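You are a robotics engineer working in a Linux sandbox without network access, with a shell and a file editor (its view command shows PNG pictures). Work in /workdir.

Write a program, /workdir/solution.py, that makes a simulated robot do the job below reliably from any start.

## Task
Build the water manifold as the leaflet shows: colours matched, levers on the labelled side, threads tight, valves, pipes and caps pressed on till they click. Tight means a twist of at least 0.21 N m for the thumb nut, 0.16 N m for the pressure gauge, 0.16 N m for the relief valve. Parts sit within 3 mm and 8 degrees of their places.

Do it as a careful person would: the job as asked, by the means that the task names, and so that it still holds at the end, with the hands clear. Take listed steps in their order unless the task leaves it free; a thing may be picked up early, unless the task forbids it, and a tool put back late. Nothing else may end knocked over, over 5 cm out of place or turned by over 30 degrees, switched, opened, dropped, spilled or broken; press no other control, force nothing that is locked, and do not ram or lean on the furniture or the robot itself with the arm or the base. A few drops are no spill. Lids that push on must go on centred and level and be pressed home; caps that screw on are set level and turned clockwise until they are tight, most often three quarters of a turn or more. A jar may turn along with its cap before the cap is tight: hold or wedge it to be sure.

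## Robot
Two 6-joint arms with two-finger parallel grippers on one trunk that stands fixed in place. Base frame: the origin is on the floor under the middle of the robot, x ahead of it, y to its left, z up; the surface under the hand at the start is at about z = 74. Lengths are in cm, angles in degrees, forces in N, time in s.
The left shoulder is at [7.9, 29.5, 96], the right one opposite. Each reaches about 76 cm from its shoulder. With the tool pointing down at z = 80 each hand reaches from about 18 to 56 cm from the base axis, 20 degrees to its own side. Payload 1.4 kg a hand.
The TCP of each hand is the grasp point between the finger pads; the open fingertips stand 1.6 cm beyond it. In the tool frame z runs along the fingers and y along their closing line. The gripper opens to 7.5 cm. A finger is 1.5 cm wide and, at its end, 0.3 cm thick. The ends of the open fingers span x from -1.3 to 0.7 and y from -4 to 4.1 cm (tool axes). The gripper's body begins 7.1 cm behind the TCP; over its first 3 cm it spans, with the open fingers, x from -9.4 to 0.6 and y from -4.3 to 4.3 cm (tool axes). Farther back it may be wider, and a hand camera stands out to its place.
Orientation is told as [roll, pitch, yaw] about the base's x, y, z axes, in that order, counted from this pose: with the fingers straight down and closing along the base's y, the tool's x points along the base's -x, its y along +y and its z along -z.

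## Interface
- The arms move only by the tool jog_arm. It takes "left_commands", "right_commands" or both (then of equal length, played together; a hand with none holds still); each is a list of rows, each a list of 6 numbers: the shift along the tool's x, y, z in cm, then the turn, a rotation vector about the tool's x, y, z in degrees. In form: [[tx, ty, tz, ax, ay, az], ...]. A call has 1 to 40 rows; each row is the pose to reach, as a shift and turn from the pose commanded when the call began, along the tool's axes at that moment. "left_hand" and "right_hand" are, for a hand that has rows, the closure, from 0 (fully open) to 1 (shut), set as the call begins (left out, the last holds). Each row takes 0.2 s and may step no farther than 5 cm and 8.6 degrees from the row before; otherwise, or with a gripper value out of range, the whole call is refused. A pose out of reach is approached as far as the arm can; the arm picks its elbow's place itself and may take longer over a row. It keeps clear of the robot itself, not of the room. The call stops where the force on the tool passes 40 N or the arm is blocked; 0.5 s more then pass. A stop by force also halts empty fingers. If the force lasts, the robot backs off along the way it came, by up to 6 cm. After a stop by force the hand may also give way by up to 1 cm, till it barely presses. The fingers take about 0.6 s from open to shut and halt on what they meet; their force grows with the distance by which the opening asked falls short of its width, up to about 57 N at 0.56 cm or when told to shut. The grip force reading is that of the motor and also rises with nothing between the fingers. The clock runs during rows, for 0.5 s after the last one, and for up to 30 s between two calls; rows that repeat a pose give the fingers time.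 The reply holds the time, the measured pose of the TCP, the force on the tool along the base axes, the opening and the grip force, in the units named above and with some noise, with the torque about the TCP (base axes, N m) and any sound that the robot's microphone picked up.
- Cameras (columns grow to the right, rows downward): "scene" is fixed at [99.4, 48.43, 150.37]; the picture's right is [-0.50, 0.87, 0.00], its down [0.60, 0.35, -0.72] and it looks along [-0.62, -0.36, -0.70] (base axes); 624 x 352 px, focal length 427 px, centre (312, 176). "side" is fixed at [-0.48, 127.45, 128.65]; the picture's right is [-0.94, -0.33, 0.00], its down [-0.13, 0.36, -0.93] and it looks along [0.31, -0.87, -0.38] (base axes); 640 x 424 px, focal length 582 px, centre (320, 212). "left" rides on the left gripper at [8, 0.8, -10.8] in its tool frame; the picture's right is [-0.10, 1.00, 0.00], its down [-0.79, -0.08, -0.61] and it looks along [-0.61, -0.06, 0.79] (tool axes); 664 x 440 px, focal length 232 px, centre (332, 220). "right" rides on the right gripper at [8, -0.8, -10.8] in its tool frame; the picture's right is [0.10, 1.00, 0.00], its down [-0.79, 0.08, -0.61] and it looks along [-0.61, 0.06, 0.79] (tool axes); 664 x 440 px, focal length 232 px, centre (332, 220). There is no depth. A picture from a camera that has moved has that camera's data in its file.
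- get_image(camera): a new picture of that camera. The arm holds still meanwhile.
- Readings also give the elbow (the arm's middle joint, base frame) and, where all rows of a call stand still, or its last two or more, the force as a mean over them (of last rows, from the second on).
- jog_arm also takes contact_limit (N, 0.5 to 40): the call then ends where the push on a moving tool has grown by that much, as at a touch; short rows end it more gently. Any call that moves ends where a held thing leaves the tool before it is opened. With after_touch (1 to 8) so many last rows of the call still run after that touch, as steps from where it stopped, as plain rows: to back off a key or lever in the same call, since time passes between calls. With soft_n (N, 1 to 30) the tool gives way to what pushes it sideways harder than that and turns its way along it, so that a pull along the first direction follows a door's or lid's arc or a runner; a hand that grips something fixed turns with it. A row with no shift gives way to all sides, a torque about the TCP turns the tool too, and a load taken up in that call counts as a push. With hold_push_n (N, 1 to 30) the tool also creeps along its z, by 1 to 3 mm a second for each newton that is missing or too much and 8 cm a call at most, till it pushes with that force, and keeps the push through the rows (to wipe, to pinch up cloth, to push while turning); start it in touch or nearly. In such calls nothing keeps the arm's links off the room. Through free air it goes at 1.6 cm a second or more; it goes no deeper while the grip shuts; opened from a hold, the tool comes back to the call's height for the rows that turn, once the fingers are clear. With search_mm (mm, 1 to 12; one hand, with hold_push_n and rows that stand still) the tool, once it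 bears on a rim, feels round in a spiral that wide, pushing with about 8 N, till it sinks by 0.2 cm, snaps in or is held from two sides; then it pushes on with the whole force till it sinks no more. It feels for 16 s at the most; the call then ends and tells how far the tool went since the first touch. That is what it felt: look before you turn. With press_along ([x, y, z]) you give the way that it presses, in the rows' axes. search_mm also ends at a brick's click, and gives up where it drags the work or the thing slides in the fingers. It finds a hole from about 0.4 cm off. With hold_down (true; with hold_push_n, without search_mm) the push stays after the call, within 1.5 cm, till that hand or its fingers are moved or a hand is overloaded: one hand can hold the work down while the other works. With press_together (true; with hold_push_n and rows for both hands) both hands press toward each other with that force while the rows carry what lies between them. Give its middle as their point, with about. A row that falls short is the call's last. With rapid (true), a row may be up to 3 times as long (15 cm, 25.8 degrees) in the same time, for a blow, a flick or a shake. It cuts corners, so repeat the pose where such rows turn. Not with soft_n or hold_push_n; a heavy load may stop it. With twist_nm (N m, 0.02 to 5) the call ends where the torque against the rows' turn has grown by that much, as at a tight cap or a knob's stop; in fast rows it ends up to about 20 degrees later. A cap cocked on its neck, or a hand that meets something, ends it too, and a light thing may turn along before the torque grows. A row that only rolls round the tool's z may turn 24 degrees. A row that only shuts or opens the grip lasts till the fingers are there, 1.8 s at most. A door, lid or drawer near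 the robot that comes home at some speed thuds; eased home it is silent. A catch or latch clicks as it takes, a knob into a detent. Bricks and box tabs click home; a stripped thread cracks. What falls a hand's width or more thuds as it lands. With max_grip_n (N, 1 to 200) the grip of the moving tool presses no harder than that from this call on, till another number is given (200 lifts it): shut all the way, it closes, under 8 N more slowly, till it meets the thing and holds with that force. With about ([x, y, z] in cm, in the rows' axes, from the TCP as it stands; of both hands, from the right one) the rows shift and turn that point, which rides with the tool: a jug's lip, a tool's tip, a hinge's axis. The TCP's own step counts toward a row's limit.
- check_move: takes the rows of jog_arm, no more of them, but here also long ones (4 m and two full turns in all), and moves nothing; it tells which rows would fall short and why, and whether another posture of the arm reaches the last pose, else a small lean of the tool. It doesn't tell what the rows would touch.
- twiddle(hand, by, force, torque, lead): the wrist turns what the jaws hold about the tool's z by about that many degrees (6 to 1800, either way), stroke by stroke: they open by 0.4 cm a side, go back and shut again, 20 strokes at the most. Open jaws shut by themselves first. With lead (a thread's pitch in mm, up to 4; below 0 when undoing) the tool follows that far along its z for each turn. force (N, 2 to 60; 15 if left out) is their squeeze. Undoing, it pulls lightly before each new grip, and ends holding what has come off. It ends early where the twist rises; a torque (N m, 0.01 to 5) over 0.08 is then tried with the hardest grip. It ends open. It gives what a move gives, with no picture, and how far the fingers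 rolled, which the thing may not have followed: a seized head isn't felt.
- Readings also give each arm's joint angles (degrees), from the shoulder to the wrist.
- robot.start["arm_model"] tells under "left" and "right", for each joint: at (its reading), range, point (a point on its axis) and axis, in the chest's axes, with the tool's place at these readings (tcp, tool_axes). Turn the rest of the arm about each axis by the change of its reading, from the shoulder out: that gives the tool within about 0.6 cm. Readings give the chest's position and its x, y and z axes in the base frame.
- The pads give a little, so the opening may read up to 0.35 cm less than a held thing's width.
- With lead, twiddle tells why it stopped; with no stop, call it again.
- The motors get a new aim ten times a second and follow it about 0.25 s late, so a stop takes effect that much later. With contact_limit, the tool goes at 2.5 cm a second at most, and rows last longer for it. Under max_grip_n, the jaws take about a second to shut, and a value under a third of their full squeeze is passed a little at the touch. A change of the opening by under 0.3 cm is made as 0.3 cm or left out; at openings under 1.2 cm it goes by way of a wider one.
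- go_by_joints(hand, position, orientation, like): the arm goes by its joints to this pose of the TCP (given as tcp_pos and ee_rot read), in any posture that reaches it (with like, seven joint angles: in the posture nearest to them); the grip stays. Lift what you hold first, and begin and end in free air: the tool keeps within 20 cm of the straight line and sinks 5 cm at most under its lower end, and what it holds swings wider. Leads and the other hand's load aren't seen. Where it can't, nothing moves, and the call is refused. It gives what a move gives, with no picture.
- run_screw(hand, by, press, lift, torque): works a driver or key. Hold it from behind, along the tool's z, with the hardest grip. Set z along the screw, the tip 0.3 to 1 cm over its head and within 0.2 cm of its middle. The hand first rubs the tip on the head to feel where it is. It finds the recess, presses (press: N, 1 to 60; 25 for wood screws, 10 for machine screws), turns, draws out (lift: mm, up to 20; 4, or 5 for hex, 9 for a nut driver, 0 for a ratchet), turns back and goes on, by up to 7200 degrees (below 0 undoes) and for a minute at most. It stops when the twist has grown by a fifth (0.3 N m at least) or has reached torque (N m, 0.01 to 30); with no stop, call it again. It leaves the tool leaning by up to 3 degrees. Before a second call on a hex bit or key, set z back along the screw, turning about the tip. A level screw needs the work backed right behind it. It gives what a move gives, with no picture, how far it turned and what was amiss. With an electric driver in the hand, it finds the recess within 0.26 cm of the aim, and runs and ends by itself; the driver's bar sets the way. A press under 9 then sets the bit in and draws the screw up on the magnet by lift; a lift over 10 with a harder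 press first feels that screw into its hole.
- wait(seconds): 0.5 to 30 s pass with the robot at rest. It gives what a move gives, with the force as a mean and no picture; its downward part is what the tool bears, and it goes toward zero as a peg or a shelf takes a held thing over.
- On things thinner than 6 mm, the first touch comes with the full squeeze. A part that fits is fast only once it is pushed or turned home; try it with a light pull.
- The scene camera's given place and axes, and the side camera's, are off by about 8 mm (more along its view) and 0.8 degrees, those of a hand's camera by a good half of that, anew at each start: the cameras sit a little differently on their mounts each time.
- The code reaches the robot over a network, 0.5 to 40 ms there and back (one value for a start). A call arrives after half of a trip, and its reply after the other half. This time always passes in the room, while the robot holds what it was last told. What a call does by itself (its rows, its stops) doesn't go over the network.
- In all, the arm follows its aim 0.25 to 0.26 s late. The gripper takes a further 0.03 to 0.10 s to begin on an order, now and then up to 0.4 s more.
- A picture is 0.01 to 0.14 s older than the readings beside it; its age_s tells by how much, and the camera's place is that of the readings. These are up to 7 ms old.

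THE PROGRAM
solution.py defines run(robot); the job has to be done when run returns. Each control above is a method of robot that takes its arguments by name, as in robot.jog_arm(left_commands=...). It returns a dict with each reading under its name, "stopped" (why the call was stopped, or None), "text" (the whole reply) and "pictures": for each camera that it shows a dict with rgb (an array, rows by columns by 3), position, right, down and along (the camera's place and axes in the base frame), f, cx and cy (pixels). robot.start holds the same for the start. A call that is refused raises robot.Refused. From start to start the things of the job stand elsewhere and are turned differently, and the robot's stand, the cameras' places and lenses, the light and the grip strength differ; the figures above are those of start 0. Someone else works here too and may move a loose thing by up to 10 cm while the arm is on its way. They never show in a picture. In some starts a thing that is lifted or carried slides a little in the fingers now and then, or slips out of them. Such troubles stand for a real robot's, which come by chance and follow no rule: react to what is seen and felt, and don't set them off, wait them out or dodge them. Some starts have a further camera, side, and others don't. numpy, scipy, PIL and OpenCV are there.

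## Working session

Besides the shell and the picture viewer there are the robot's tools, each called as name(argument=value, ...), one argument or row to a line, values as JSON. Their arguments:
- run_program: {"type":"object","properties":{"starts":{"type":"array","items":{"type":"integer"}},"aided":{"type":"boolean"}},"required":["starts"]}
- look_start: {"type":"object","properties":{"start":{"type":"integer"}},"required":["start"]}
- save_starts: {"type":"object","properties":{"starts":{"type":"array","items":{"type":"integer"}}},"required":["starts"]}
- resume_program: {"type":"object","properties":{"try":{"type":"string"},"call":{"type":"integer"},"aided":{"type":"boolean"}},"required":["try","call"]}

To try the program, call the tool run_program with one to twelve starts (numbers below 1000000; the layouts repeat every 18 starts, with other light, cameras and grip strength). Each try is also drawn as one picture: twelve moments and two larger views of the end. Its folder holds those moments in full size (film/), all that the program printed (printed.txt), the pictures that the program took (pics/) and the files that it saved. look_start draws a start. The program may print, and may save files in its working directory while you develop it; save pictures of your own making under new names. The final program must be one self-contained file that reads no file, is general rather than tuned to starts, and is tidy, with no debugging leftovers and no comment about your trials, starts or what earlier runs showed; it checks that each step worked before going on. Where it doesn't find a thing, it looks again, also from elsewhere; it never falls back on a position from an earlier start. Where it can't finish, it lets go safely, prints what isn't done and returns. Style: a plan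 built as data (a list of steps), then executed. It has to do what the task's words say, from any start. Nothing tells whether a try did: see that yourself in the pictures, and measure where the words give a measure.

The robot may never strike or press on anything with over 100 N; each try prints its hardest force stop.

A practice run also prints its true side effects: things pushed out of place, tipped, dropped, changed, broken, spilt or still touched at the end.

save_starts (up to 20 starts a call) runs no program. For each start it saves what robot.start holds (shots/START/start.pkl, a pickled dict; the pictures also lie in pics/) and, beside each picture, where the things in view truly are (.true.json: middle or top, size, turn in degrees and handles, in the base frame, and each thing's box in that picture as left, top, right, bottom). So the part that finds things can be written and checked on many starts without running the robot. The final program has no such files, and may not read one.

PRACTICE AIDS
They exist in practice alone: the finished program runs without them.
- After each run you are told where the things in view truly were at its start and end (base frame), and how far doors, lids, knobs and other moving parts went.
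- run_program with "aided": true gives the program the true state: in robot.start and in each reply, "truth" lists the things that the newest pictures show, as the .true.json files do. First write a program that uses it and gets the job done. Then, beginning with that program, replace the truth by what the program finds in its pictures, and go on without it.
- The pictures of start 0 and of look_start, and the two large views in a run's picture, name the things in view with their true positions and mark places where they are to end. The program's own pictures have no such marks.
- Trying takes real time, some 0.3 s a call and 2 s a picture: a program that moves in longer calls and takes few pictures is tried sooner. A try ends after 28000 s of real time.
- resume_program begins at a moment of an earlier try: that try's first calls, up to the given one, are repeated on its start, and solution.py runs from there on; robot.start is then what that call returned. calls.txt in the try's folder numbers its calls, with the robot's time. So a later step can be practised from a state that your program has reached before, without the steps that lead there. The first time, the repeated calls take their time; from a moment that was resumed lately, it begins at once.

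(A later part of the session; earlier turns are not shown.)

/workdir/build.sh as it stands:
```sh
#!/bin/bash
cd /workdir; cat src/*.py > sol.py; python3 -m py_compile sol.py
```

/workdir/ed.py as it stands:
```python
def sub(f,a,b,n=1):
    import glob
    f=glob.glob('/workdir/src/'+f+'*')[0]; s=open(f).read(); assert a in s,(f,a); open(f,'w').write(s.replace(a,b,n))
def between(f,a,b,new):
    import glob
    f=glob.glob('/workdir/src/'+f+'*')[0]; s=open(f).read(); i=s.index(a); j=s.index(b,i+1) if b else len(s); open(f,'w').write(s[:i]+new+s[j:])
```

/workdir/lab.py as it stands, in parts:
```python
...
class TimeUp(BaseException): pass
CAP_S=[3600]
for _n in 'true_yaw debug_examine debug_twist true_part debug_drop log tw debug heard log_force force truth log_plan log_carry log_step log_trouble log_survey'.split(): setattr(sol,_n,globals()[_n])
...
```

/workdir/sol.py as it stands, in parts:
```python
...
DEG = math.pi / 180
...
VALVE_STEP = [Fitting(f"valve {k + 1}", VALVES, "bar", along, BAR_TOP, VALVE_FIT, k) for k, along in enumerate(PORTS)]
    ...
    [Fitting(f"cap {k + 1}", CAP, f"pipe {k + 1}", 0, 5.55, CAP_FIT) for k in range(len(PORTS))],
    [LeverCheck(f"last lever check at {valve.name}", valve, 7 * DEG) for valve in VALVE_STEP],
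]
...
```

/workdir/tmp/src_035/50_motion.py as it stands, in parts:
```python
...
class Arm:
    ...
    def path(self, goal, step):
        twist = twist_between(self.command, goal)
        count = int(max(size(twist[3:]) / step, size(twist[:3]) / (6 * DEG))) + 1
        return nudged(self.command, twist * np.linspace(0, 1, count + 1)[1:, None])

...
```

run_program(
  starts=[132,133,134,135],
)

```text
start 132: the program ran to its end; ended at 2339 s after 1670 calls; force stops 0; side effects: none; picture: runs/035_start132/film.png
truly, at the start (base frame, cm): mounting plate middle [45.5, 14.0, 76.7], turned -90.0 degrees; manifold bar middle [31.5, 13.2, 76.1], turned -89.0 degrees; spacer sleeve middle [40.1, 62.9, 75.1], turned -25.0 degrees; spacer sleeve middle [39.4, 47.9, 75.5], turned 24.0 degrees; thumb nut middle [32.1, 62.8, 74.8], turned 7.0 degrees; thumb nut middle [39.0, 40.5, 75.2], turned -90.0 degrees; blue lever valve middle [47.4, 43.7, 76.9], turned -90.0 degrees; blue pipe middle [48.5, -15.7, 77.8], turned -90.0 degrees; test cap middle [28.3, -18.8, 75.5], turned 64.0 degrees; red lever valve middle [44.0, 55.7, 75.4], turned -68.0 degrees; red pipe middle [55.9, -30.6, 74.9], turned -22.0 degrees; test cap middle [33.6, -14.7, 75.5], turned 93.0 degrees; white lever valve middle [47.4, 38.1, 76.9], turned -90.0 degrees; white pipe middle [52.1, -23.7, 75.3], turned -176.0 degrees; test cap middle [30.0, -24.9, 75.5], turned 118.0 degrees; green lever valve middle [56.9, 46.0, 75.0], turned -26.0 degrees
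truly, at the end (base frame, cm): mounting plate middle [45.6, 14.0, 76.7], turned -89.0 degrees; manifold bar middle [44.3, 14.1, 79.2], turned -89.0 degrees; spacer sleeve middle [45.9, -1.2, 76.0], turned -99.0 degrees; spacer sleeve middle [45.4, 29.2, 76.0], turned -5.0 degrees; thumb nut middle [45.8, -1.2, 78.3], turned -157.0 degrees; thumb nut middle [45.4, 29.2, 78.3], turned -77.0 degrees; blue lever valve middle [44.9, 20.9, 82.4], turned -89.0 degrees; blue pipe middle [45.5, 20.9, 86.9], turned -41.0 degrees; test cap middle [45.5, 16.4, 90.1], turned 125.0 degrees; red lever valve middle [45.0, 16.4, 82.4], turned -89.0 degrees; red pipe middle [45.5, 16.4, 86.9], turned -125.0 degrees; test cap middle [45.5, 20.9, 90.1], turned 124.0 degrees; white lever valve middle [45.0, 11.9, 82.4], turned -90.0 degrees; white pipe middle [45.6, 11.9, 86.9], turned -24.0 degrees; test cap middle [45.6, 11.9, 90.1], turned 163.0 degrees; green lever valve middle [45.1, 7.4, 82.4], turned -89.0 degrees
The manifold is built.

start 133: the program ran to its end; ended at 2667 s after 1983 calls; force stops 0; side effects: none; picture: runs/035_start133/film.png
truly, at the start (base frame, cm): mounting plate middle [50.5, 14.0, 76.7], turned -90.0 degrees; manifold bar middle [33.7, 15.5, 76.1], turned -86.0 degrees; spacer sleeve middle [37.6, 50.8, 75.5], turned -40.0 degrees; spacer sleeve middle [34.4, 45.9, 75.5], turned -159.0 degrees; thumb nut middle [44.7, 56.0, 75.2], turned 164.0 degrees; thumb nut middle [44.0, 47.5, 75.2], turned -125.0 degrees; blue lever valve middle [52.5, 43.7, 76.9], turned -90.0 degrees; blue pipe middle [53.5, -15.7, 77.8], turned -90.0 degrees; test cap middle [46.0, -10.1, 75.5], turned -90.0 degrees; red lever valve middle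 [55.5, 55.7, 75.4], turned 139.0 degrees; red pipe middle [58.9, -36.3, 74.9], turned 169.0 degrees; test cap middle [37.2, -8.2, 75.5], turned -6.0 degrees; white lever valve middle [63.5, 43.0, 75.0], turned 117.0 degrees; white pipe middle [53.5, -10.1, 77.8], turned -90.0 degrees; test cap middle [46.0, -21.3, 75.5], turned -90.0 degrees; green lever valve middle [61.6, 54.1, 75.0], turned 89.0 degrees
truly, at the end (base frame, cm): mounting plate middle [50.5, 13.9, 76.7], turned -90.0 degrees; manifold bar middle [49.2, 14.0, 79.2], turned -90.0 degrees; spacer sleeve middle [50.6, -1.3, 76.0], turned -177.0 degrees; spacer sleeve middle [50.5, 29.1, 76.0], turned 168.0 degrees; thumb nut middle [50.6, -1.3, 78.3], turned 52.0 degrees; thumb nut middle [50.4, 29.1, 78.3], turned -111.0 degrees; blue lever valve middle [49.9, 20.8, 82.4], turned -89.0 degrees; blue pipe middle [50.4, 20.8, 86.9], turned -39.0 degrees; test cap middle [50.4, 20.8, 90.1], turned -16.0 degrees; red lever valve middle [49.9, 16.3, 82.4], turned -87.0 degrees; red pipe middle [50.5, 16.3, 86.9], turned -10.0 degrees; test cap middle [50.5, 16.3, 90.1], turned 70.0 degrees; white lever valve middle [49.9, 11.8, 82.4], turned -89.0 degrees; white pipe middle [50.4, 11.8, 86.9], turned -43.0 degrees; test cap middle [50.4, 11.8, 90.1], turned -15.0 degrees; green lever valve middle [49.9, 7.3, 82.4], turned -89.0 degrees
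pipe 4: the green pipe is not home yet
The manifold is built.

start 134: the program ran to its end; ended at 2428 s after 1833 calls; force stops 0; side effects: none; picture: runs/035_start134/film.png
truly, at the start (base frame, cm): mounting plate middle [40.5, -1.0, 76.7], turned -90.0 degrees; manifold bar middle [26.1, -1.9, 76.1], turned -87.0 degrees; spacer sleeve middle [29.9, 46.0, 75.1], turned 109.0 degrees; spacer sleeve middle [22.7, 29.4, 75.5], turned -40.0 degrees; thumb nut middle [24.8, 34.9, 75.2], turned 68.0 degrees; thumb nut middle [24.1, 47.9, 74.8], turned -158.0 degrees; blue lever valve middle [48.0, 32.2, 76.9], turned 100.0 degrees; blue pipe middle [43.5, -30.7, 77.8], turned -90.0 degrees; test cap middle [36.0, -25.1, 75.5], turned -90.0 degrees; red lever valve middle [39.6, 40.4, 75.4], turned 44.0 degrees; red pipe middle [28.9, -49.8, 74.9], turned -124.0 degrees; test cap middle [36.0, -30.7, 75.5], turned -90.0 degrees; white lever valve middle [42.5, 23.1, 76.9], turned -90.0 degrees; white pipe middle [54.6, -39.1, 74.9], turned -125.0 degrees; test cap middle [36.0, -36.3, 75.5], turned -90.0 degrees; green lever valve middle [39.6, 34.0, 75.4], turned 148.0 degrees
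truly, at the end (base frame, cm): mounting plate middle [40.3, -1.0, 76.7], turned -90.0 degrees; manifold bar middle [39.1, -1.1, 79.2], turned -90.0 degrees; spacer sleeve middle [40.2, -16.3, 76.0], turned -29.0 degrees; spacer sleeve middle [40.5, 14.2, 76.0], turned -148.0 degrees; thumb nut middle [40.5, 14.2, 78.3], turned 110.0 degrees; thumb nut middle [40.2, -16.2, 78.3], turned -24.0 degrees; blue lever valve middle [39.7, 5.6, 82.4], turned -91.0 degrees; blue pipe middle [40.3, 5.6, 86.9], turned -50.0 degrees; test cap middle [40.2, 5.6, 90.1], turned -49.0 degrees; red lever valve middle [39.7, 1.1, 82.4], turned -89.0 degrees; red pipe middle [40.3, 1.1, 86.9], turned -164.0 degrees; test cap middle [40.3, 1.1, 90.1], turned -46.0 degrees; white lever valve middle [39.7, -3.4, 82.4], turned -90.0 degrees; white pipe middle [40.2, -3.4, 86.9], turned -136.0 degrees; test cap middle [40.2, -3.4, 90.1], turned -33.0 degrees; green lever valve middle [39.6, -7.9, 82.4], turned -84.0 degrees
pipe 4: the green pipe is not home yet
The manifold is built.

start 135: the program ran to its end; ended at 2664 s after 1946 calls; force stops 0; side effects: none; picture: runs/035_start135/film.png
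truly, at the start (base frame, cm): mounting plate middle [35.5, -6.0, 76.7], turned -90.0 degrees; manifold bar middle [19.6, -6.5, 76.1], turned -88.0 degrees; spacer sleeve middle [19.2, 29.8, 75.5], turned 138.0 degrees; spacer sleeve middle [21.5, 20.5, 75.5], turned -90.0 degrees; thumb nut middle [26.8, 34.5, 75.2], turned 131.0 degrees; thumb nut middle [26.9, 27.6, 75.2], turned 153.0 degrees; blue lever valve middle [40.2, 37.3, 76.9], turned 115.0 degrees; blue pipe middle [38.5, -35.7, 77.8], turned -90.0 degrees; test cap middle [31.0, -30.1, 75.5], turned -90.0 degrees; red lever valve middle [46.1, 30.4, 75.0], turned -174.0 degrees; red pipe middle [33.3, -47.0, 75.3], turned -114.0 degrees; test cap middle [47.5, -44.2, 75.1], turned 162.0 degrees; white lever valve middle [37.5, 18.1, 76.9], turned -90.0 degrees; white pipe middle [38.5, -30.1, 77.8], turned -90.0 degrees; test cap middle [31.0, -41.3, 75.5], turned -90.0 degrees; green lever valve middle [32.6, 29.1, 75.4], turned 105.0 degrees
truly, at the end (base frame, cm): mounting plate middle [35.4, -6.0, 76.7], turned -89.0 degrees; manifold bar middle [34.2, -6.0, 79.2], turned -89.0 degrees; spacer sleeve middle [35.7, -21.2, 76.0], turned 121.0 degrees; spacer sleeve middle [35.3, 9.1, 76.0], turned -93.0 degrees; thumb nut middle [35.6, -21.2, 78.3], turned -63.0 degrees; thumb nut middle [35.3, 9.2, 78.3], turned 154.0 degrees; blue lever valve middle [34.8, 0.8, 82.4], turned -89.0 degrees; blue pipe middle [35.3, 0.8, 86.9], turned -46.0 degrees; test cap middle [35.3, 0.8, 90.1], turned -61.0 degrees; red lever valve middle [34.8, -3.7, 82.4], turned -89.0 degrees; red pipe middle [35.4, -3.7, 86.9], turned -164.0 degrees; test cap middle [35.4, -8.2, 90.1], turned -153.0 degrees; white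 lever valve middle [34.9, -8.2, 82.4], turned -88.0 degrees; white pipe middle [35.4, -8.2, 86.9], turned -60.0 degrees; test cap middle [35.4, -3.7, 90.1], turned -15.0 degrees; green lever valve middle [34.9, -12.7, 82.4], turned -89.0 degrees
pressure gauge: the pressure gauge is not where it was
The manifold is built.
```

```bash
cd /workdir && cmp solution.py final.py && ls runs/035_start132 runs/035_start132/film | head -40; for s in 132 133 134 135; do echo == $s; cat runs/035_start$s/printed.txt; done; head -c 1500 runs/035_start134/calls.txt
```

```text
runs/035_start132:
calls.txt
film
film.png
pics
printed.txt
solution.py

runs/035_start132/film:
00_0s.png
01_56s.png
02_110s.png
03_231s.png
04_358s.png
05_551s.png
06_795s.png
07_979s.png
08_1214s.png
09_1577s.png
10_1951s.png
11_2339s.png
== 132
The manifold is built.
== 133
pipe 4: the green pipe is not home yet
The manifold is built.
== 134
pipe 4: the green pipe is not home yet
The manifold is built.
== 135
pressure gauge: the pressure gauge is not where it was
The manifold is built.
1 1.6 s wait
2 1.6 s get_image
3 3.1 s wait
4 3.1 s get_image
5 5.9 s jog_arm
6 7.2 s jog_arm
7 8.3 s wait
8 8.3 s get_image
9 11.7 s jog_arm
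10 12.7 s wait
11 12.7 s get_image
12 15.1 s jog_arm
13 16.1 s wait
14 16.1 s get_image
15 20.3 s jog_arm
16 21.3 s wait
17 21.3 s get_image
18 25.1 s jog_arm
19 26.1 s wait
20 26.1 s get_image
21 28.1 s jog_arm
22 29.1 s wait
23 29.1 s get_image
24 30.6 s jog_arm
25 31.7 s wait
26 31.7 s get_image
27 33.4 s jog_arm
28 34.4 s wait
29 34.4 s get_image
30 36.8 s jog_arm
31 37.8 s wait
32 37.8 s get_image
33 42.9 s jog_arm
34 46.1 s jog_arm
35 47.1 s wait
36 47.1 s get_image
37 51.6 s jog_arm
38 52.6 s wait
39 52.6 s get_image
40 56.8 s jog_arm
41 57.8 s wait
42 57.8 s get_image
43 59.9 s jog_arm
44 60.9 s wait
45 61.0 s get_image
46 63.3 s jog_arm
47 64.3 s wait
48 64.3 s get_image
49 66.7 s jog_arm
50 67.8 s wait
51 67.8 s get_image
52 70.3 s jog_arm
53 71.3 s wait
54 71.3 s get_image
55 73.6 s jog_arm
56 74.6 s wait
57 74.6 s get_image
58 76.9 s jog_arm
59 77.9 s wait
60 77.9 s get_image
61 83.1 s jog_arm
62 84.1 s wait
63 84.2 s get_image
64 87.1 s jog_arm
65 88.1 s wait
66 88.1 s get_image
67 93.2 s jog_arm
68 94.3 s wait
69 94.3 s get_image
70 98.6 s jog_arm
71 99.7 s wait
72 99.7 s get_image
73 102.6 s jog_arm
74 103.6 s wait
75 103.6 s get_image
76 106.7 s jog_arm
77 107.7 s wait
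78 107.8 s get_image
79 111.4 s jog_arm
80 112.5 s wait
81 112.5 s get_image
82 115.6 s jog_arm
83 116.6 s wait
84 116.7 s get_image
85 120.2 s jog_arm
86
```

View /workdir/runs/035_start134/film.png

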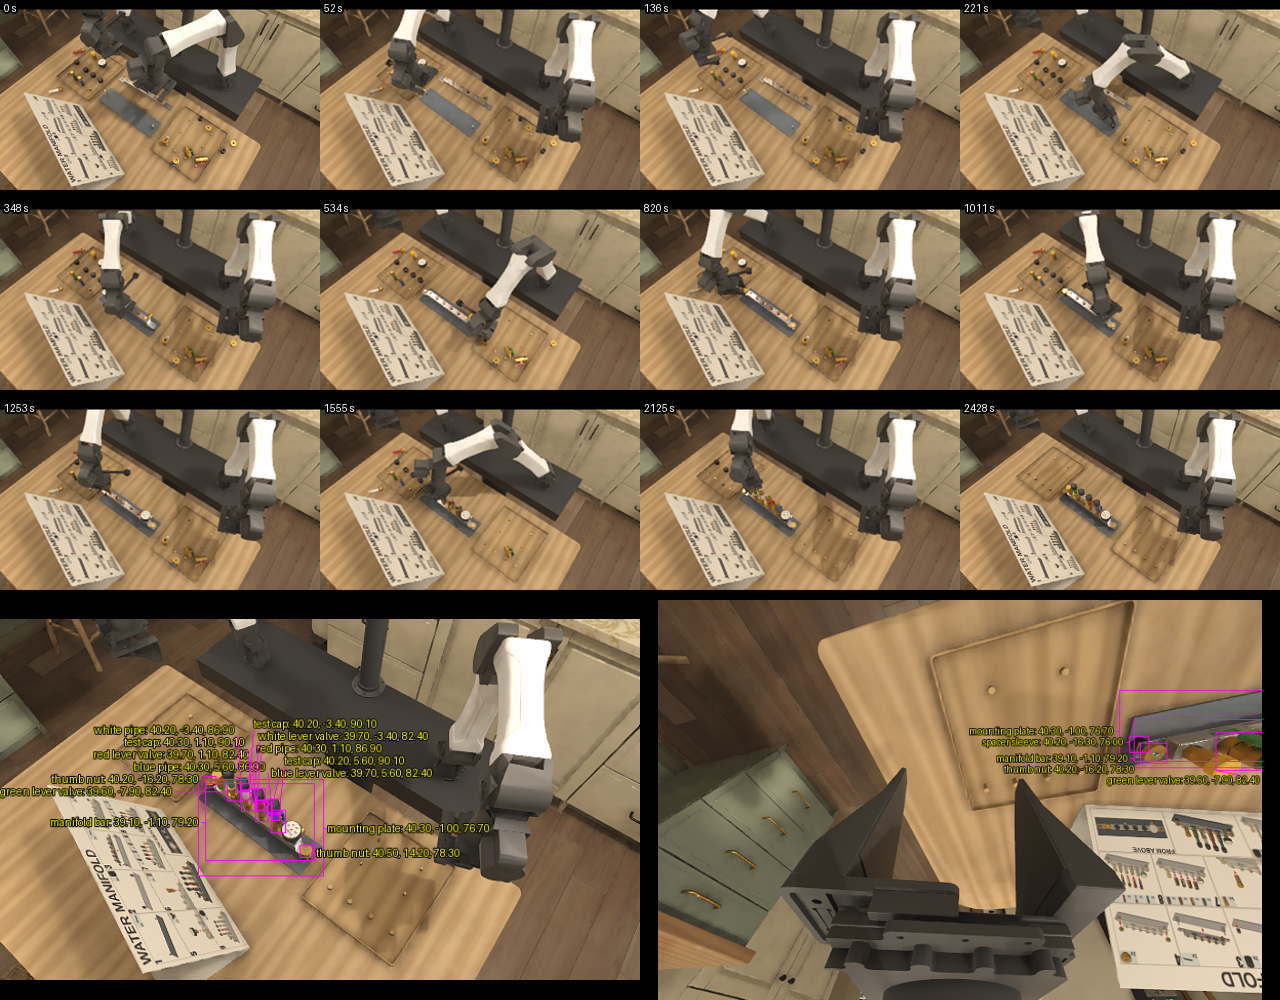

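```bash
cd /workdir && ls runs/035_start134/pics | tail -8; ls runs/035_start134/pics | wc -l; cat runs/035_start134/pics/$(ls runs/035_start134/pics | grep json | tail -1); ./py -c "
import cv2; print(cv2.imread('runs/035_start134/film/11_2428s.png').shape)"; cat src/60_world.py
```

```text
971_left.json
971_left.png
976_left.json
976_left.png
984_left.json
984_left.png
987_left.json
987_left.png
418
{"position": [22.57, 2.14, 80.08], "right": [0.8288, 0.5539, 0.0794], "down": [-0.0641, -0.0468, 0.9969], "along": [0.5559, -0.8313, -0.0033], "f": 232.4, "cx": 332.0, "cy": 220.0, "age_s": 0.092}(400, 640, 3)
# ---------------------------------------------------------------- calibration on the fingers and the plate

def table_map(shot, image, height, origin, shape, cell):
    """An image's values on a level grid; rows run along x, columns along y. Unseen cells are NaN."""
    xs, ys = np.meshgrid(*(origin[k] + cell * np.arange(shape[k]) for k in (0, 1)), indexing="ij")
    points = np.dstack([xs, ys, np.full(shape, height)])
    return np.where(shot.shows(points), shot.sample(image, shot.project(points)), np.nan)


def on_table(frame):
    return pose([*frame[:2, 3], TABLE], about(Z, heading(frame)))


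def search_plate(shot):
    """The plate's rough pose from one picture, or None."""
    origin, cell = np.array([10.0, -50.0]), 0.5
    grey = np.nan_to_num(table_map(shot, shot.odds(GREY), TABLE + PLATE_TOP, origin, (120, 200), cell) - 0.5)
    xs, ys = np.meshgrid(*[cell * np.arange(-42, 43)] * 2, indexing="ij")
    best = (0.3, None)
    for yaw in np.arange(-90, 90, 3) * DEG:
        across, along = xs * math.cos(yaw) + ys * math.sin(yaw), ys * math.cos(yaw) - xs * math.sin(yaw)
        out = np.maximum(abs(across) - PLATE_WIDTH / 2, abs(along) - PLATE_LENGTH / 2)
        kernel = (out < 0) / (out < 0).sum() - ((out > 0) & (out < 2)) / ((out > 0) & (out < 2)).sum()
        score = cv2.filter2D(grey, -1, kernel, borderType=cv2.BORDER_CONSTANT)
        if score.max() > best[0]:
            cells = np.array(np.unravel_index(score.argmax(), score.shape))
            best = (score.max(), pose([*(origin + cell * cells), TABLE], turn(yaw * Z)))
    return best[1]


def sight_plate(arm, shot, plate):
    """Fits the plate to a picture, both from where it should be and from where it seems to be.

    Gives a fit with what it tells of the camera's pose, or None if too little of the outline shows for that.
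    """
    spread = arm.calibration.uncertainty(shot.told[0], shot.camera)
    doubt = 4 * math.sqrt(np.trace(spread[:3, :3]) + np.trace(spread[3:, 3:]) / 400) * shot.focal
    reaches = [reach for reach in (25, 16, 10, 6) if reach < doubt] + [6, 4, 2.5, 1.5]
    fits = [refine([shot], PLATE, plate, carried(4 * spread, shot.origin, plate[:3, 3]), (), reaches, 5)]
    if (guess := search_plate(shot)) is not None:
        fits.append(refine([shot], PLATE, guess, spreads(4, 3, 2, 2), (), (16, 10, 6, 4, 2.5, 1.5), 5))
    for fit in fits:
        spread = carried(np.linalg.inv(fit.information + 1e-3 * np.eye(6)), fit.frame[:3, 3], shot.origin)
        log('  plate view', fit.hits, fit.total, np.sqrt(np.diag(spread)[3:]))
        if fit.hits > max(30, 0.85 * fits[-1].hits) and fit.share > 0.5 and np.trace(spread[3:, 3:]) < 1.5:
            fit.information = np.linalg.inv(spread)
            return fit
    return None


def sight_fingers(arm, shots):
    """Finds the camera's true place on the hand from the outline of the open fingers."""
    solids = [Solid(apply(frame, solid.corners), BLACK)
              for _, frame in hand_bodies(arm.width)[:2] for solid in FINGER[:2]]
    hilts = [(FINGER[2:], frame) for _, frame in hand_bodies(arm.width)[:2]]
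    views = [copy.copy(shot) for shot in shots]
    for view in views:
        view.camera, view.hand = arm.told_lens, []
    points, _, normals, _ = outline(views[0], solids, np.eye(4), hilts, 3.0)
    normals, points = normals[points[:, 0] > -1.5], points[points[:, 0] > -1.5]
    light = np.mean([np.log(cv2.GaussianBlur(view.rgb[..., 0].astype(np.float32), (0, 0), 1) + 10) for view in views], 0)
    best = (-np.inf, None)
    for depth in np.arange(-2.4, 2.5, 0.15):
        shifts = (lattice(0.08, 25) + depth * Z) @ arm.told_lens[:3, :3].T
        pixels = views[0].project(points + shifts[:, None])
        outer, inner = (Shot.sample(light, pixels + side * normals) for side in (2, -2))
        scores = np.clip(outer - inner, -0.2, 0.6).mean(1)
        if scores.max() > best[0]:
            best = (scores.max(), shifts[scores.argmax()])
    shift = best[1]
    spread = carried(spreads(0.3, 0.3, 0.4, 0.4), arm.told_lens[:3, 3], np.zeros(3))
    fit = refine(views, solids, pose(shift), spread, hilts, (8, 6, 4, 2.5, 1.5))
    log('fingers', round(fit.share, 2), tw(np.eye(4), fit.frame))
    if fit.share < 0.4:
        raise Trouble(f"the {arm.side} camera does not show its fingers clearly")
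    arm.lens = inverse(fit.frame) @ arm.told_lens


def plate_information(shot, plate, rim):
    """About how much these points of the plate's rim would tell of the camera's pose."""
    pixels = shot.project(rim)
    ends = abs(apply(inverse(plate), rim)[:, 1]) > PLATE_LENGTH / 2 - 0.1
    slopes = []
    for axis, use in ((plate[:3, 1], np.ones(len(rim), bool)), (plate[:3, 0], ends)):
        normals = unit((shot.project(rim + 0.1 * axis) - pixels) @ [[0, -1], [1, 0]])
        slopes.append(edge_misses(pose(shot.origin), shot, (rim - shot.origin)[use], pixels[use], normals[use])[1])
    slopes = np.vstack(slopes)
    return 4 * slopes.T @ slopes


def telling_view(arm, plate, shot, random):
    """The pose, among many that show the plate well, that adds most to the arm's calibration."""
    count = 1500
    targets = apply(plate, np.c_[random.uniform(-4, 4, count), random.uniform(-10, 10, count), np.zeros(count)])
    tools, rays = arm.aimed(targets, random.uniform(19, 30, count), random.uniform(-100, 100, count) * DEG,
                            random.uniform(-40, 15, count) * DEG, random.uniform(-30, 30, count) * DEG, -20 * DEG)
    joints = arm.solve(tools)
    rim = apply(plate, [(x * PLATE_WIDTH / 2, y * PLATE_LENGTH / 2, PLATE_TOP)
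                        for x in (-1, 1) for y in np.linspace(-1, 1, 8)])
    view, costs = copy.copy(shot), np.full(count, 50.0)
    for k in np.flatnonzero((arm.chain.margin(joints) > 4 * DEG) & (rays[:, 2] < -0.8))[:150]:
        view.camera = tools[k] @ arm.lens
        seen = view.shows(rim)
        if seen.sum() >= 11 and seen[[0, 7, 8, 15]].sum() >= 3:
            spread = arm.calibration.uncertainty(joints[k], view.camera)
            gain = spread @ plate_information(view, plate, rim[seen])
            costs[k] = -np.linalg.slogdet(np.eye(6) + gain)[1]
    return arm.first_free(tools, costs)


def calibrate(arm, scene, views=9):
    """Looks at the plate from many postures till the arm knows where its camera and fingers are."""
    random, shots, anchored = np.random.default_rng(0), [], scene.plate is not None
    for x, y, yaw in [(27, 12, -10), (24, 20, 0), (30, 0, -20), (32, 25, -30), (22, 5, 10)]:
        arm.travel(tool_pose((x, y * arm.sign, 96), yaw * arm.sign * DEG, -10 * DEG))
        shots.append(arm.look())
        guess = search_plate(shots[-1])
        fit = None if guess is None else refine(shots[-1:], PLATE, guess, spreads(3, 3, 2, 1.5), (), (16, 10, 6, 3), 5)
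        if fit and fit.share > 0.5:
            break
    else:
        raise Trouble("the mounting plate is nowhere to be seen")
    for tries_left in range(2 * views, -1, -1):
        shot = shots[-1]
        sighting = sight_plate(arm, shot, scene.plate if anchored else fit.frame)
        if not anchored:
            scene.plate, anchored = on_table((sighting or fit).frame), sighting is not None
            scene.leaflet = leaflet_at(scene.plate @ pose(15.5 * X), 10)
        if sighting:
            arm.calibration.learn(shot.told, scene.plate @ inverse(sighting.frame) @ shot.camera, sighting.information)
            scene.trunk = arm.calibration.foot
        if arm.calibration.agreeing >= (views if tries_left else views - 3):
            return sight_fingers(arm, shots)
        arm.travel(telling_view(arm, scene.plate, shot, random))
        shots.append(arm.look())
    raise Trouble(f"the {arm.side} camera could not be calibrated on the plate")


def place_trunk(arms, scene):
    """Puts the robot's own body into the scene, between the two arms' feet."""
    told = np.array([arm.chain.points[0] for arm in arms])
    true = np.array([apply(arm.calibration.foot, arm.chain.points[0]) for arm in arms])
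    rotation = about(Z, angle_about(Z, told[0] - told[1], true[0] - true[1]))
    scene.trunk = pose((true.mean(0) - rotation @ told.mean(0)) * [1, 1, 0], rotation)


def park(arm):
    """Takes the hand out of the way, high up at the arm's own side."""
    place = arm.calibration.foot @ tool_pose((27, 42 * arm.sign, 98), 20 * arm.sign * DEG)
    if size(twist_between(arm.tool, place)) > 3:
        arm.travel(place, None if arm.held else OPEN)


# ---------------------------------------------------------------- keeping track of the table

def well_shown(shot, scene, places):
    """Which places of the table a picture shows from near enough and from above."""
    towards = places - shot.origin
    distance = np.linalg.norm(towards, axis=1)
    good = shot.shows(places) & shot.shows(places + 4 * Z) & (distance < 36) & (towards[:, 2] < -0.62 * distance)
    blocked = cast([(TRUNK, scene.trunk), *scene.leaflet], shot.origin, unit(towards[good] + 2 * Z))[0]
    good[good] = blocked > distance[good]
    return good


def scan(arm, scene, places, random, times=2, most=9):
    """Takes pictures till nearly all places have been shown so many times."""
    needs, shots = np.full(len(places), float(times)), []
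    view = arm.look()
    while len(shots) < most and needs.sum() > 0.015 * len(places):
        count = 1200
        targets = random.choice(places, count, p=needs / needs.sum())
        tools, _ = arm.aimed(targets, random.uniform(22, 30, count), random.uniform(-110, 110, count) * DEG,
                             random.uniform(-40, 20, count) * DEG, random.uniform(-25, 25, count) * DEG)
        gains = np.zeros(count)
        for k in np.flatnonzero((arm.margin(tools) > 4 * DEG) & (tools[:, 2, 3] > TABLE + 11))[:160]:
            view.camera = tools[k] @ arm.lens
            gains[k] = needs ** 2 @ well_shown(view, scene, places)
        if gains.max() < 0.01 * len(places):
            break
        arm.travel(arm.first_free(tools, -10 * gains / gains.max()), OPEN)
        shots.append(arm.look())
        needs = np.maximum(needs - well_shown(shots[-1], scene, places), 0)
    return shots


def table_places(scene):
    """Places on the table, all round the plate, at which loose parts may lie."""
    places = apply(scene.plate, np.c_[tuple(combinations(np.arange(-22, 19, 2.0), np.arange(-56, 57, 2.0), [0]))])
    (stand,), foot = scene.leaflet[0]
    behind = stand.distance(apply(inverse(foot), places + Z)) < 0
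    return places[~behind & (apply(inverse(scene.trunk), places)[:, 0] > 14)]


def leaflet_at(frame, spare):
    """The room that the leaflet's stand takes behind the middle of its foot edge, with some to spare."""
    half = LEAFLET_WIDTH / 2 + spare
    return [([Solid([(LEAFLET_SLOPE * z + depth, y, z) for z in (0, LEAFLET_HEIGHT + spare) for y in (-half, half)
                     for depth in (-min(spare, 3.5), 25)], WHITE)], frame)]


def search_leaflet(shots, scene):
    """The pose of the leaflet's foot edge, where the table's wood ends behind the plate; None if it is not seen."""
    cell, shape = 0.5, (70, 170)
    origin = scene.plate[:2, 3] + [0, -42]
    maps = np.array([table_map(shot, shot.odds(WOOD), TABLE, origin, shape, cell) - 0.5 for shot in shots])
    wood = np.nansum(maps, 0) / (np.isfinite(maps).sum(0) + 0.5)
    xs, ys = np.meshgrid(*[cell * np.arange(-52, 53)] * 2, indexing="ij")
    best = (0.4, None)
    for yaw in heading(scene.plate) + np.arange(-20, 21) * DEG:
        across = xs * math.cos(yaw) + ys * math.sin(yaw)
        out = np.maximum(-across, abs(ys * math.cos(yaw) - xs * math.sin(yaw)) - LEAFLET_WIDTH / 2)
        inside, around = (out < 0) & (across < 2), (out > 0) & (out < 2) & (across < 2)
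        score = cv2.filter2D(wood, -1, around / around.sum() - inside / inside.sum(), borderType=cv2.BORDER_CONSTANT)
        if score.max() > best[0]:
            cells = np.array(np.unravel_index(score.argmax(), score.shape))
            best = (score.max(), pose([*(origin + cell * cells), TABLE], about(Z, yaw)))
    log('leaflet', round(best[0], 2), None if best[1] is None else tw(np.eye(4), inverse(scene.plate) @ best[1]))
    return best[1]


def search_tray(shots, scene, side):
    """The pose of the tray on one side of the plate, from the shade along its rim; None if there is none."""
    cell, shape = 0.25, (220, 240)
    origin = scene.plate[:2, 3] + [-30, 35 * side - 30]
    ridges = []
    for shot in shots:
        light = np.log(cv2.GaussianBlur(shot.rgb[..., 0].astype(np.float32), (0, 0), 0.8) + 10)
        flat = table_map(shot, light, TABLE + 0.6, origin, shape, cell)
        ridges.append([np.clip(ndimage.uniform_filter1d(np.nan_to_num(flat), 9, axis) - flat, 0, 0.15)
                       + 0 * ndimage.correlate1d(flat, np.ones(9), axis) for axis in (0, 1)])
    ridges = np.nansum(ridges, 0) / (np.isfinite(ridges).sum(0) + 0.5)
    xs, ys = np.meshgrid(*[cell * np.arange(-72, 73)] * 2, indexing="ij")
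    best = (0.025, None)
    for yaw in heading(scene.plate) + np.arange(-12, 12.5, 1.5) * DEG:
        across = abs(xs * math.cos(yaw) + ys * math.sin(yaw)) - TRAY_LENGTH / 2 + 0.25
        along = abs(ys * math.cos(yaw) - xs * math.sin(yaw)) - TRAY_WIDTH / 2 + 0.25
        kernels = [np.exp(-(a / 0.45) ** 2) * (b < 0) for a, b in ((across, along), (along, across))]
        score = sum(cv2.filter2D(ridge, -1, kernel / kernel.sum() / 2, borderType=cv2.BORDER_CONSTANT)
                    for ridge, kernel in zip(ridges, kernels))
        if score.max() > best[0]:
            cells = np.array(np.unravel_index(score.argmax(), score.shape))
            best = (score.max(), pose([*(origin + cell * cells), TABLE], about(Z, yaw)))
    return best[1]
```

```bash
cd /workdir && cat > tmp/end.py <<'E'
"""tiles the last hand pictures of each run of a batch"""
import sys,glob,os,cv2,numpy as np
rows=[]
for run in sorted(glob.glob(f'/workdir/runs/{sys.argv[1]}_start*')):
    if len(sys.argv)>2 and run.split('start')[-1] not in sys.argv[2:]: continue
    P=sorted(glob.glob(run+'/pics/*.png'),key=lambda p:int(os.path.basename(p).split('_')[0]))
    ims=[cv2.imread(p) for p in (P[-4],P[-1])]
    im=np.hstack([i[40:400,12:652] for i in ims]); cv2.putText(im,run[-12:],(5,20),0,.7,(0,255,255),2); rows.append(im)
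cv2.imwrite('/workdir/tmp/b.png',np.vstack(rows))
E
./py tmp/end.py 035
```

```text
(no output)
```

View /workdir/tmp/b.png

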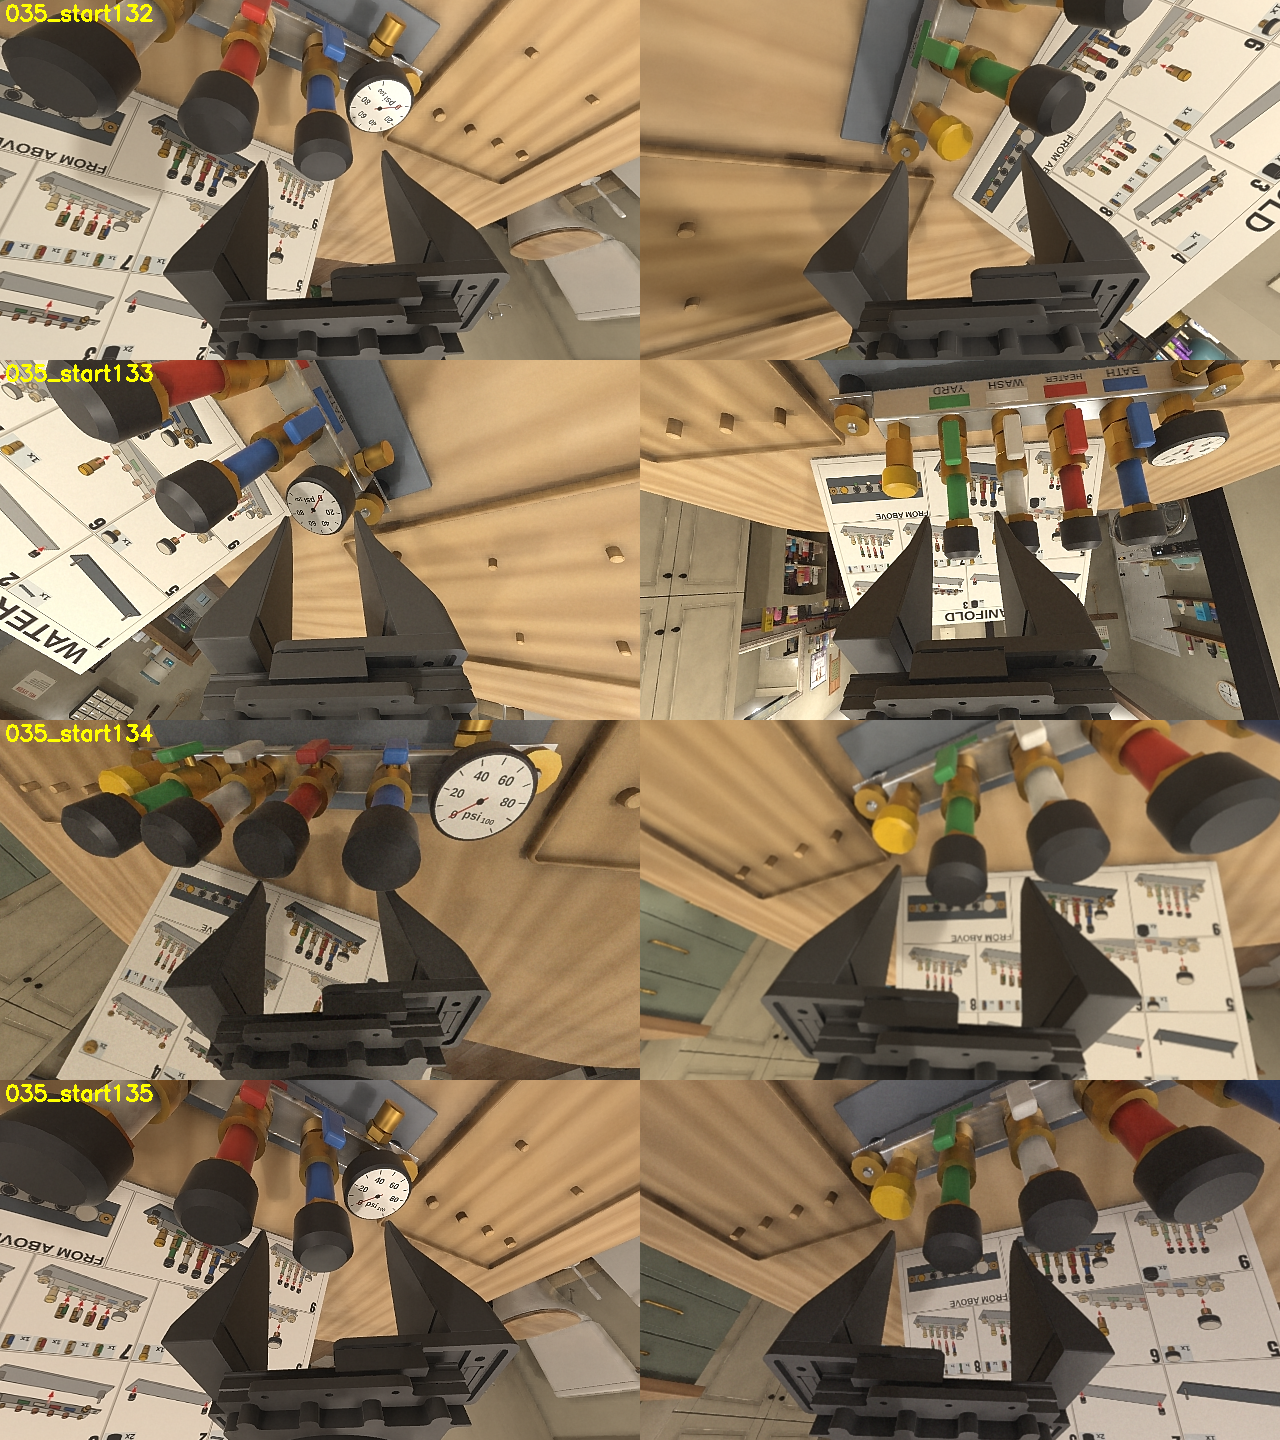

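```bash
cd /workdir && ls -l --time-style=full-iso runs/035_start*/film.png runs/035_start*/solution.py tmp/final035.py | awk '{print $7,$9}'; cat > tmp/lv.py <<'E'
import re,glob,numpy as np
rows=[]
for run in sorted(glob.glob('/workdir/runs/03[2-9]_start*')):
    try: L=open(run+'/dbg.txt').read().split('\n')
    except: continue
    step=''
    for l in L:
        if 'checkpoint ==' in l: step=l
        m=re.search(r'lever (\d+) (\d+) \[(.*?)\].*TRUE (\S+)',l)
        if m and int(m[1])>25 and int(m[1])>.45*int(m[2]): rows.append(('last' in step,float(m[3].split()[2]),float(m[4]),run[-12:],l[:8]))
for last in (0,1):
    R=np.array([r[1:3] for r in rows if r[0]==last]); e=R[:,0]-R[:,1]
    print(last,len(R),'err mean',e.mean().round(2),'sd',e.std().round(2),'max',abs(e).max(),'true>4',(abs(R[:,1])>4).sum())
print([r for r in rows if r[0] and max(abs(r[1]),abs(r[2]))>3.9])
E
./py tmp/lv.py
```

```text
00:00:00.000000000 runs/035_start132/film.png
10:22:13.470018496 runs/035_start132/solution.py
00:00:00.000000000 runs/035_start133/film.png
10:22:16.661018043 runs/035_start133/solution.py
00:00:00.000000000 runs/035_start134/film.png
10:22:16.826319390 runs/035_start134/solution.py
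00:00:00.000000000 runs/035_start135/film.png
10:22:16.676565899 runs/035_start135/solution.py
10:20:32.961842447 tmp/final035.py
0 139 err mean -0.1 sd 1.63 max 13.1 true>4 9
1 113 err mean 0.15 sd 1.14 max 7.11 true>4 1
[(True, 4.06, 0.0, '/032_start94', '[2044]  '), (True, 3.97, 0.0, '/032_start94', '[2047]  '), (True, 7.11, 0.0, '/032_start98', '[1633]  '), (True, -8.59, -9.0, '/032_start98', '[1681]  ')]
```

```bash
cd /workdir && ./py - <<'E'
from ed import *
sub('90','valve, 7 * DEG) for valve in VALVE_STEP]','valve, 6 * DEG) for valve in VALVE_STEP]')
E
sed -i 's/^CAP_S=\[3600\]/CAP_S=[4400]/' lab.py; ./build.sh; cp tmp/stub_solution.py solution.py; cat solution.py drops.txt; cp sol.py tmp/sol036.py
```

```text
import sys; sys.path.insert(0,"/workdir")
import lab
def run(robot):
    lab.main(robot)
```

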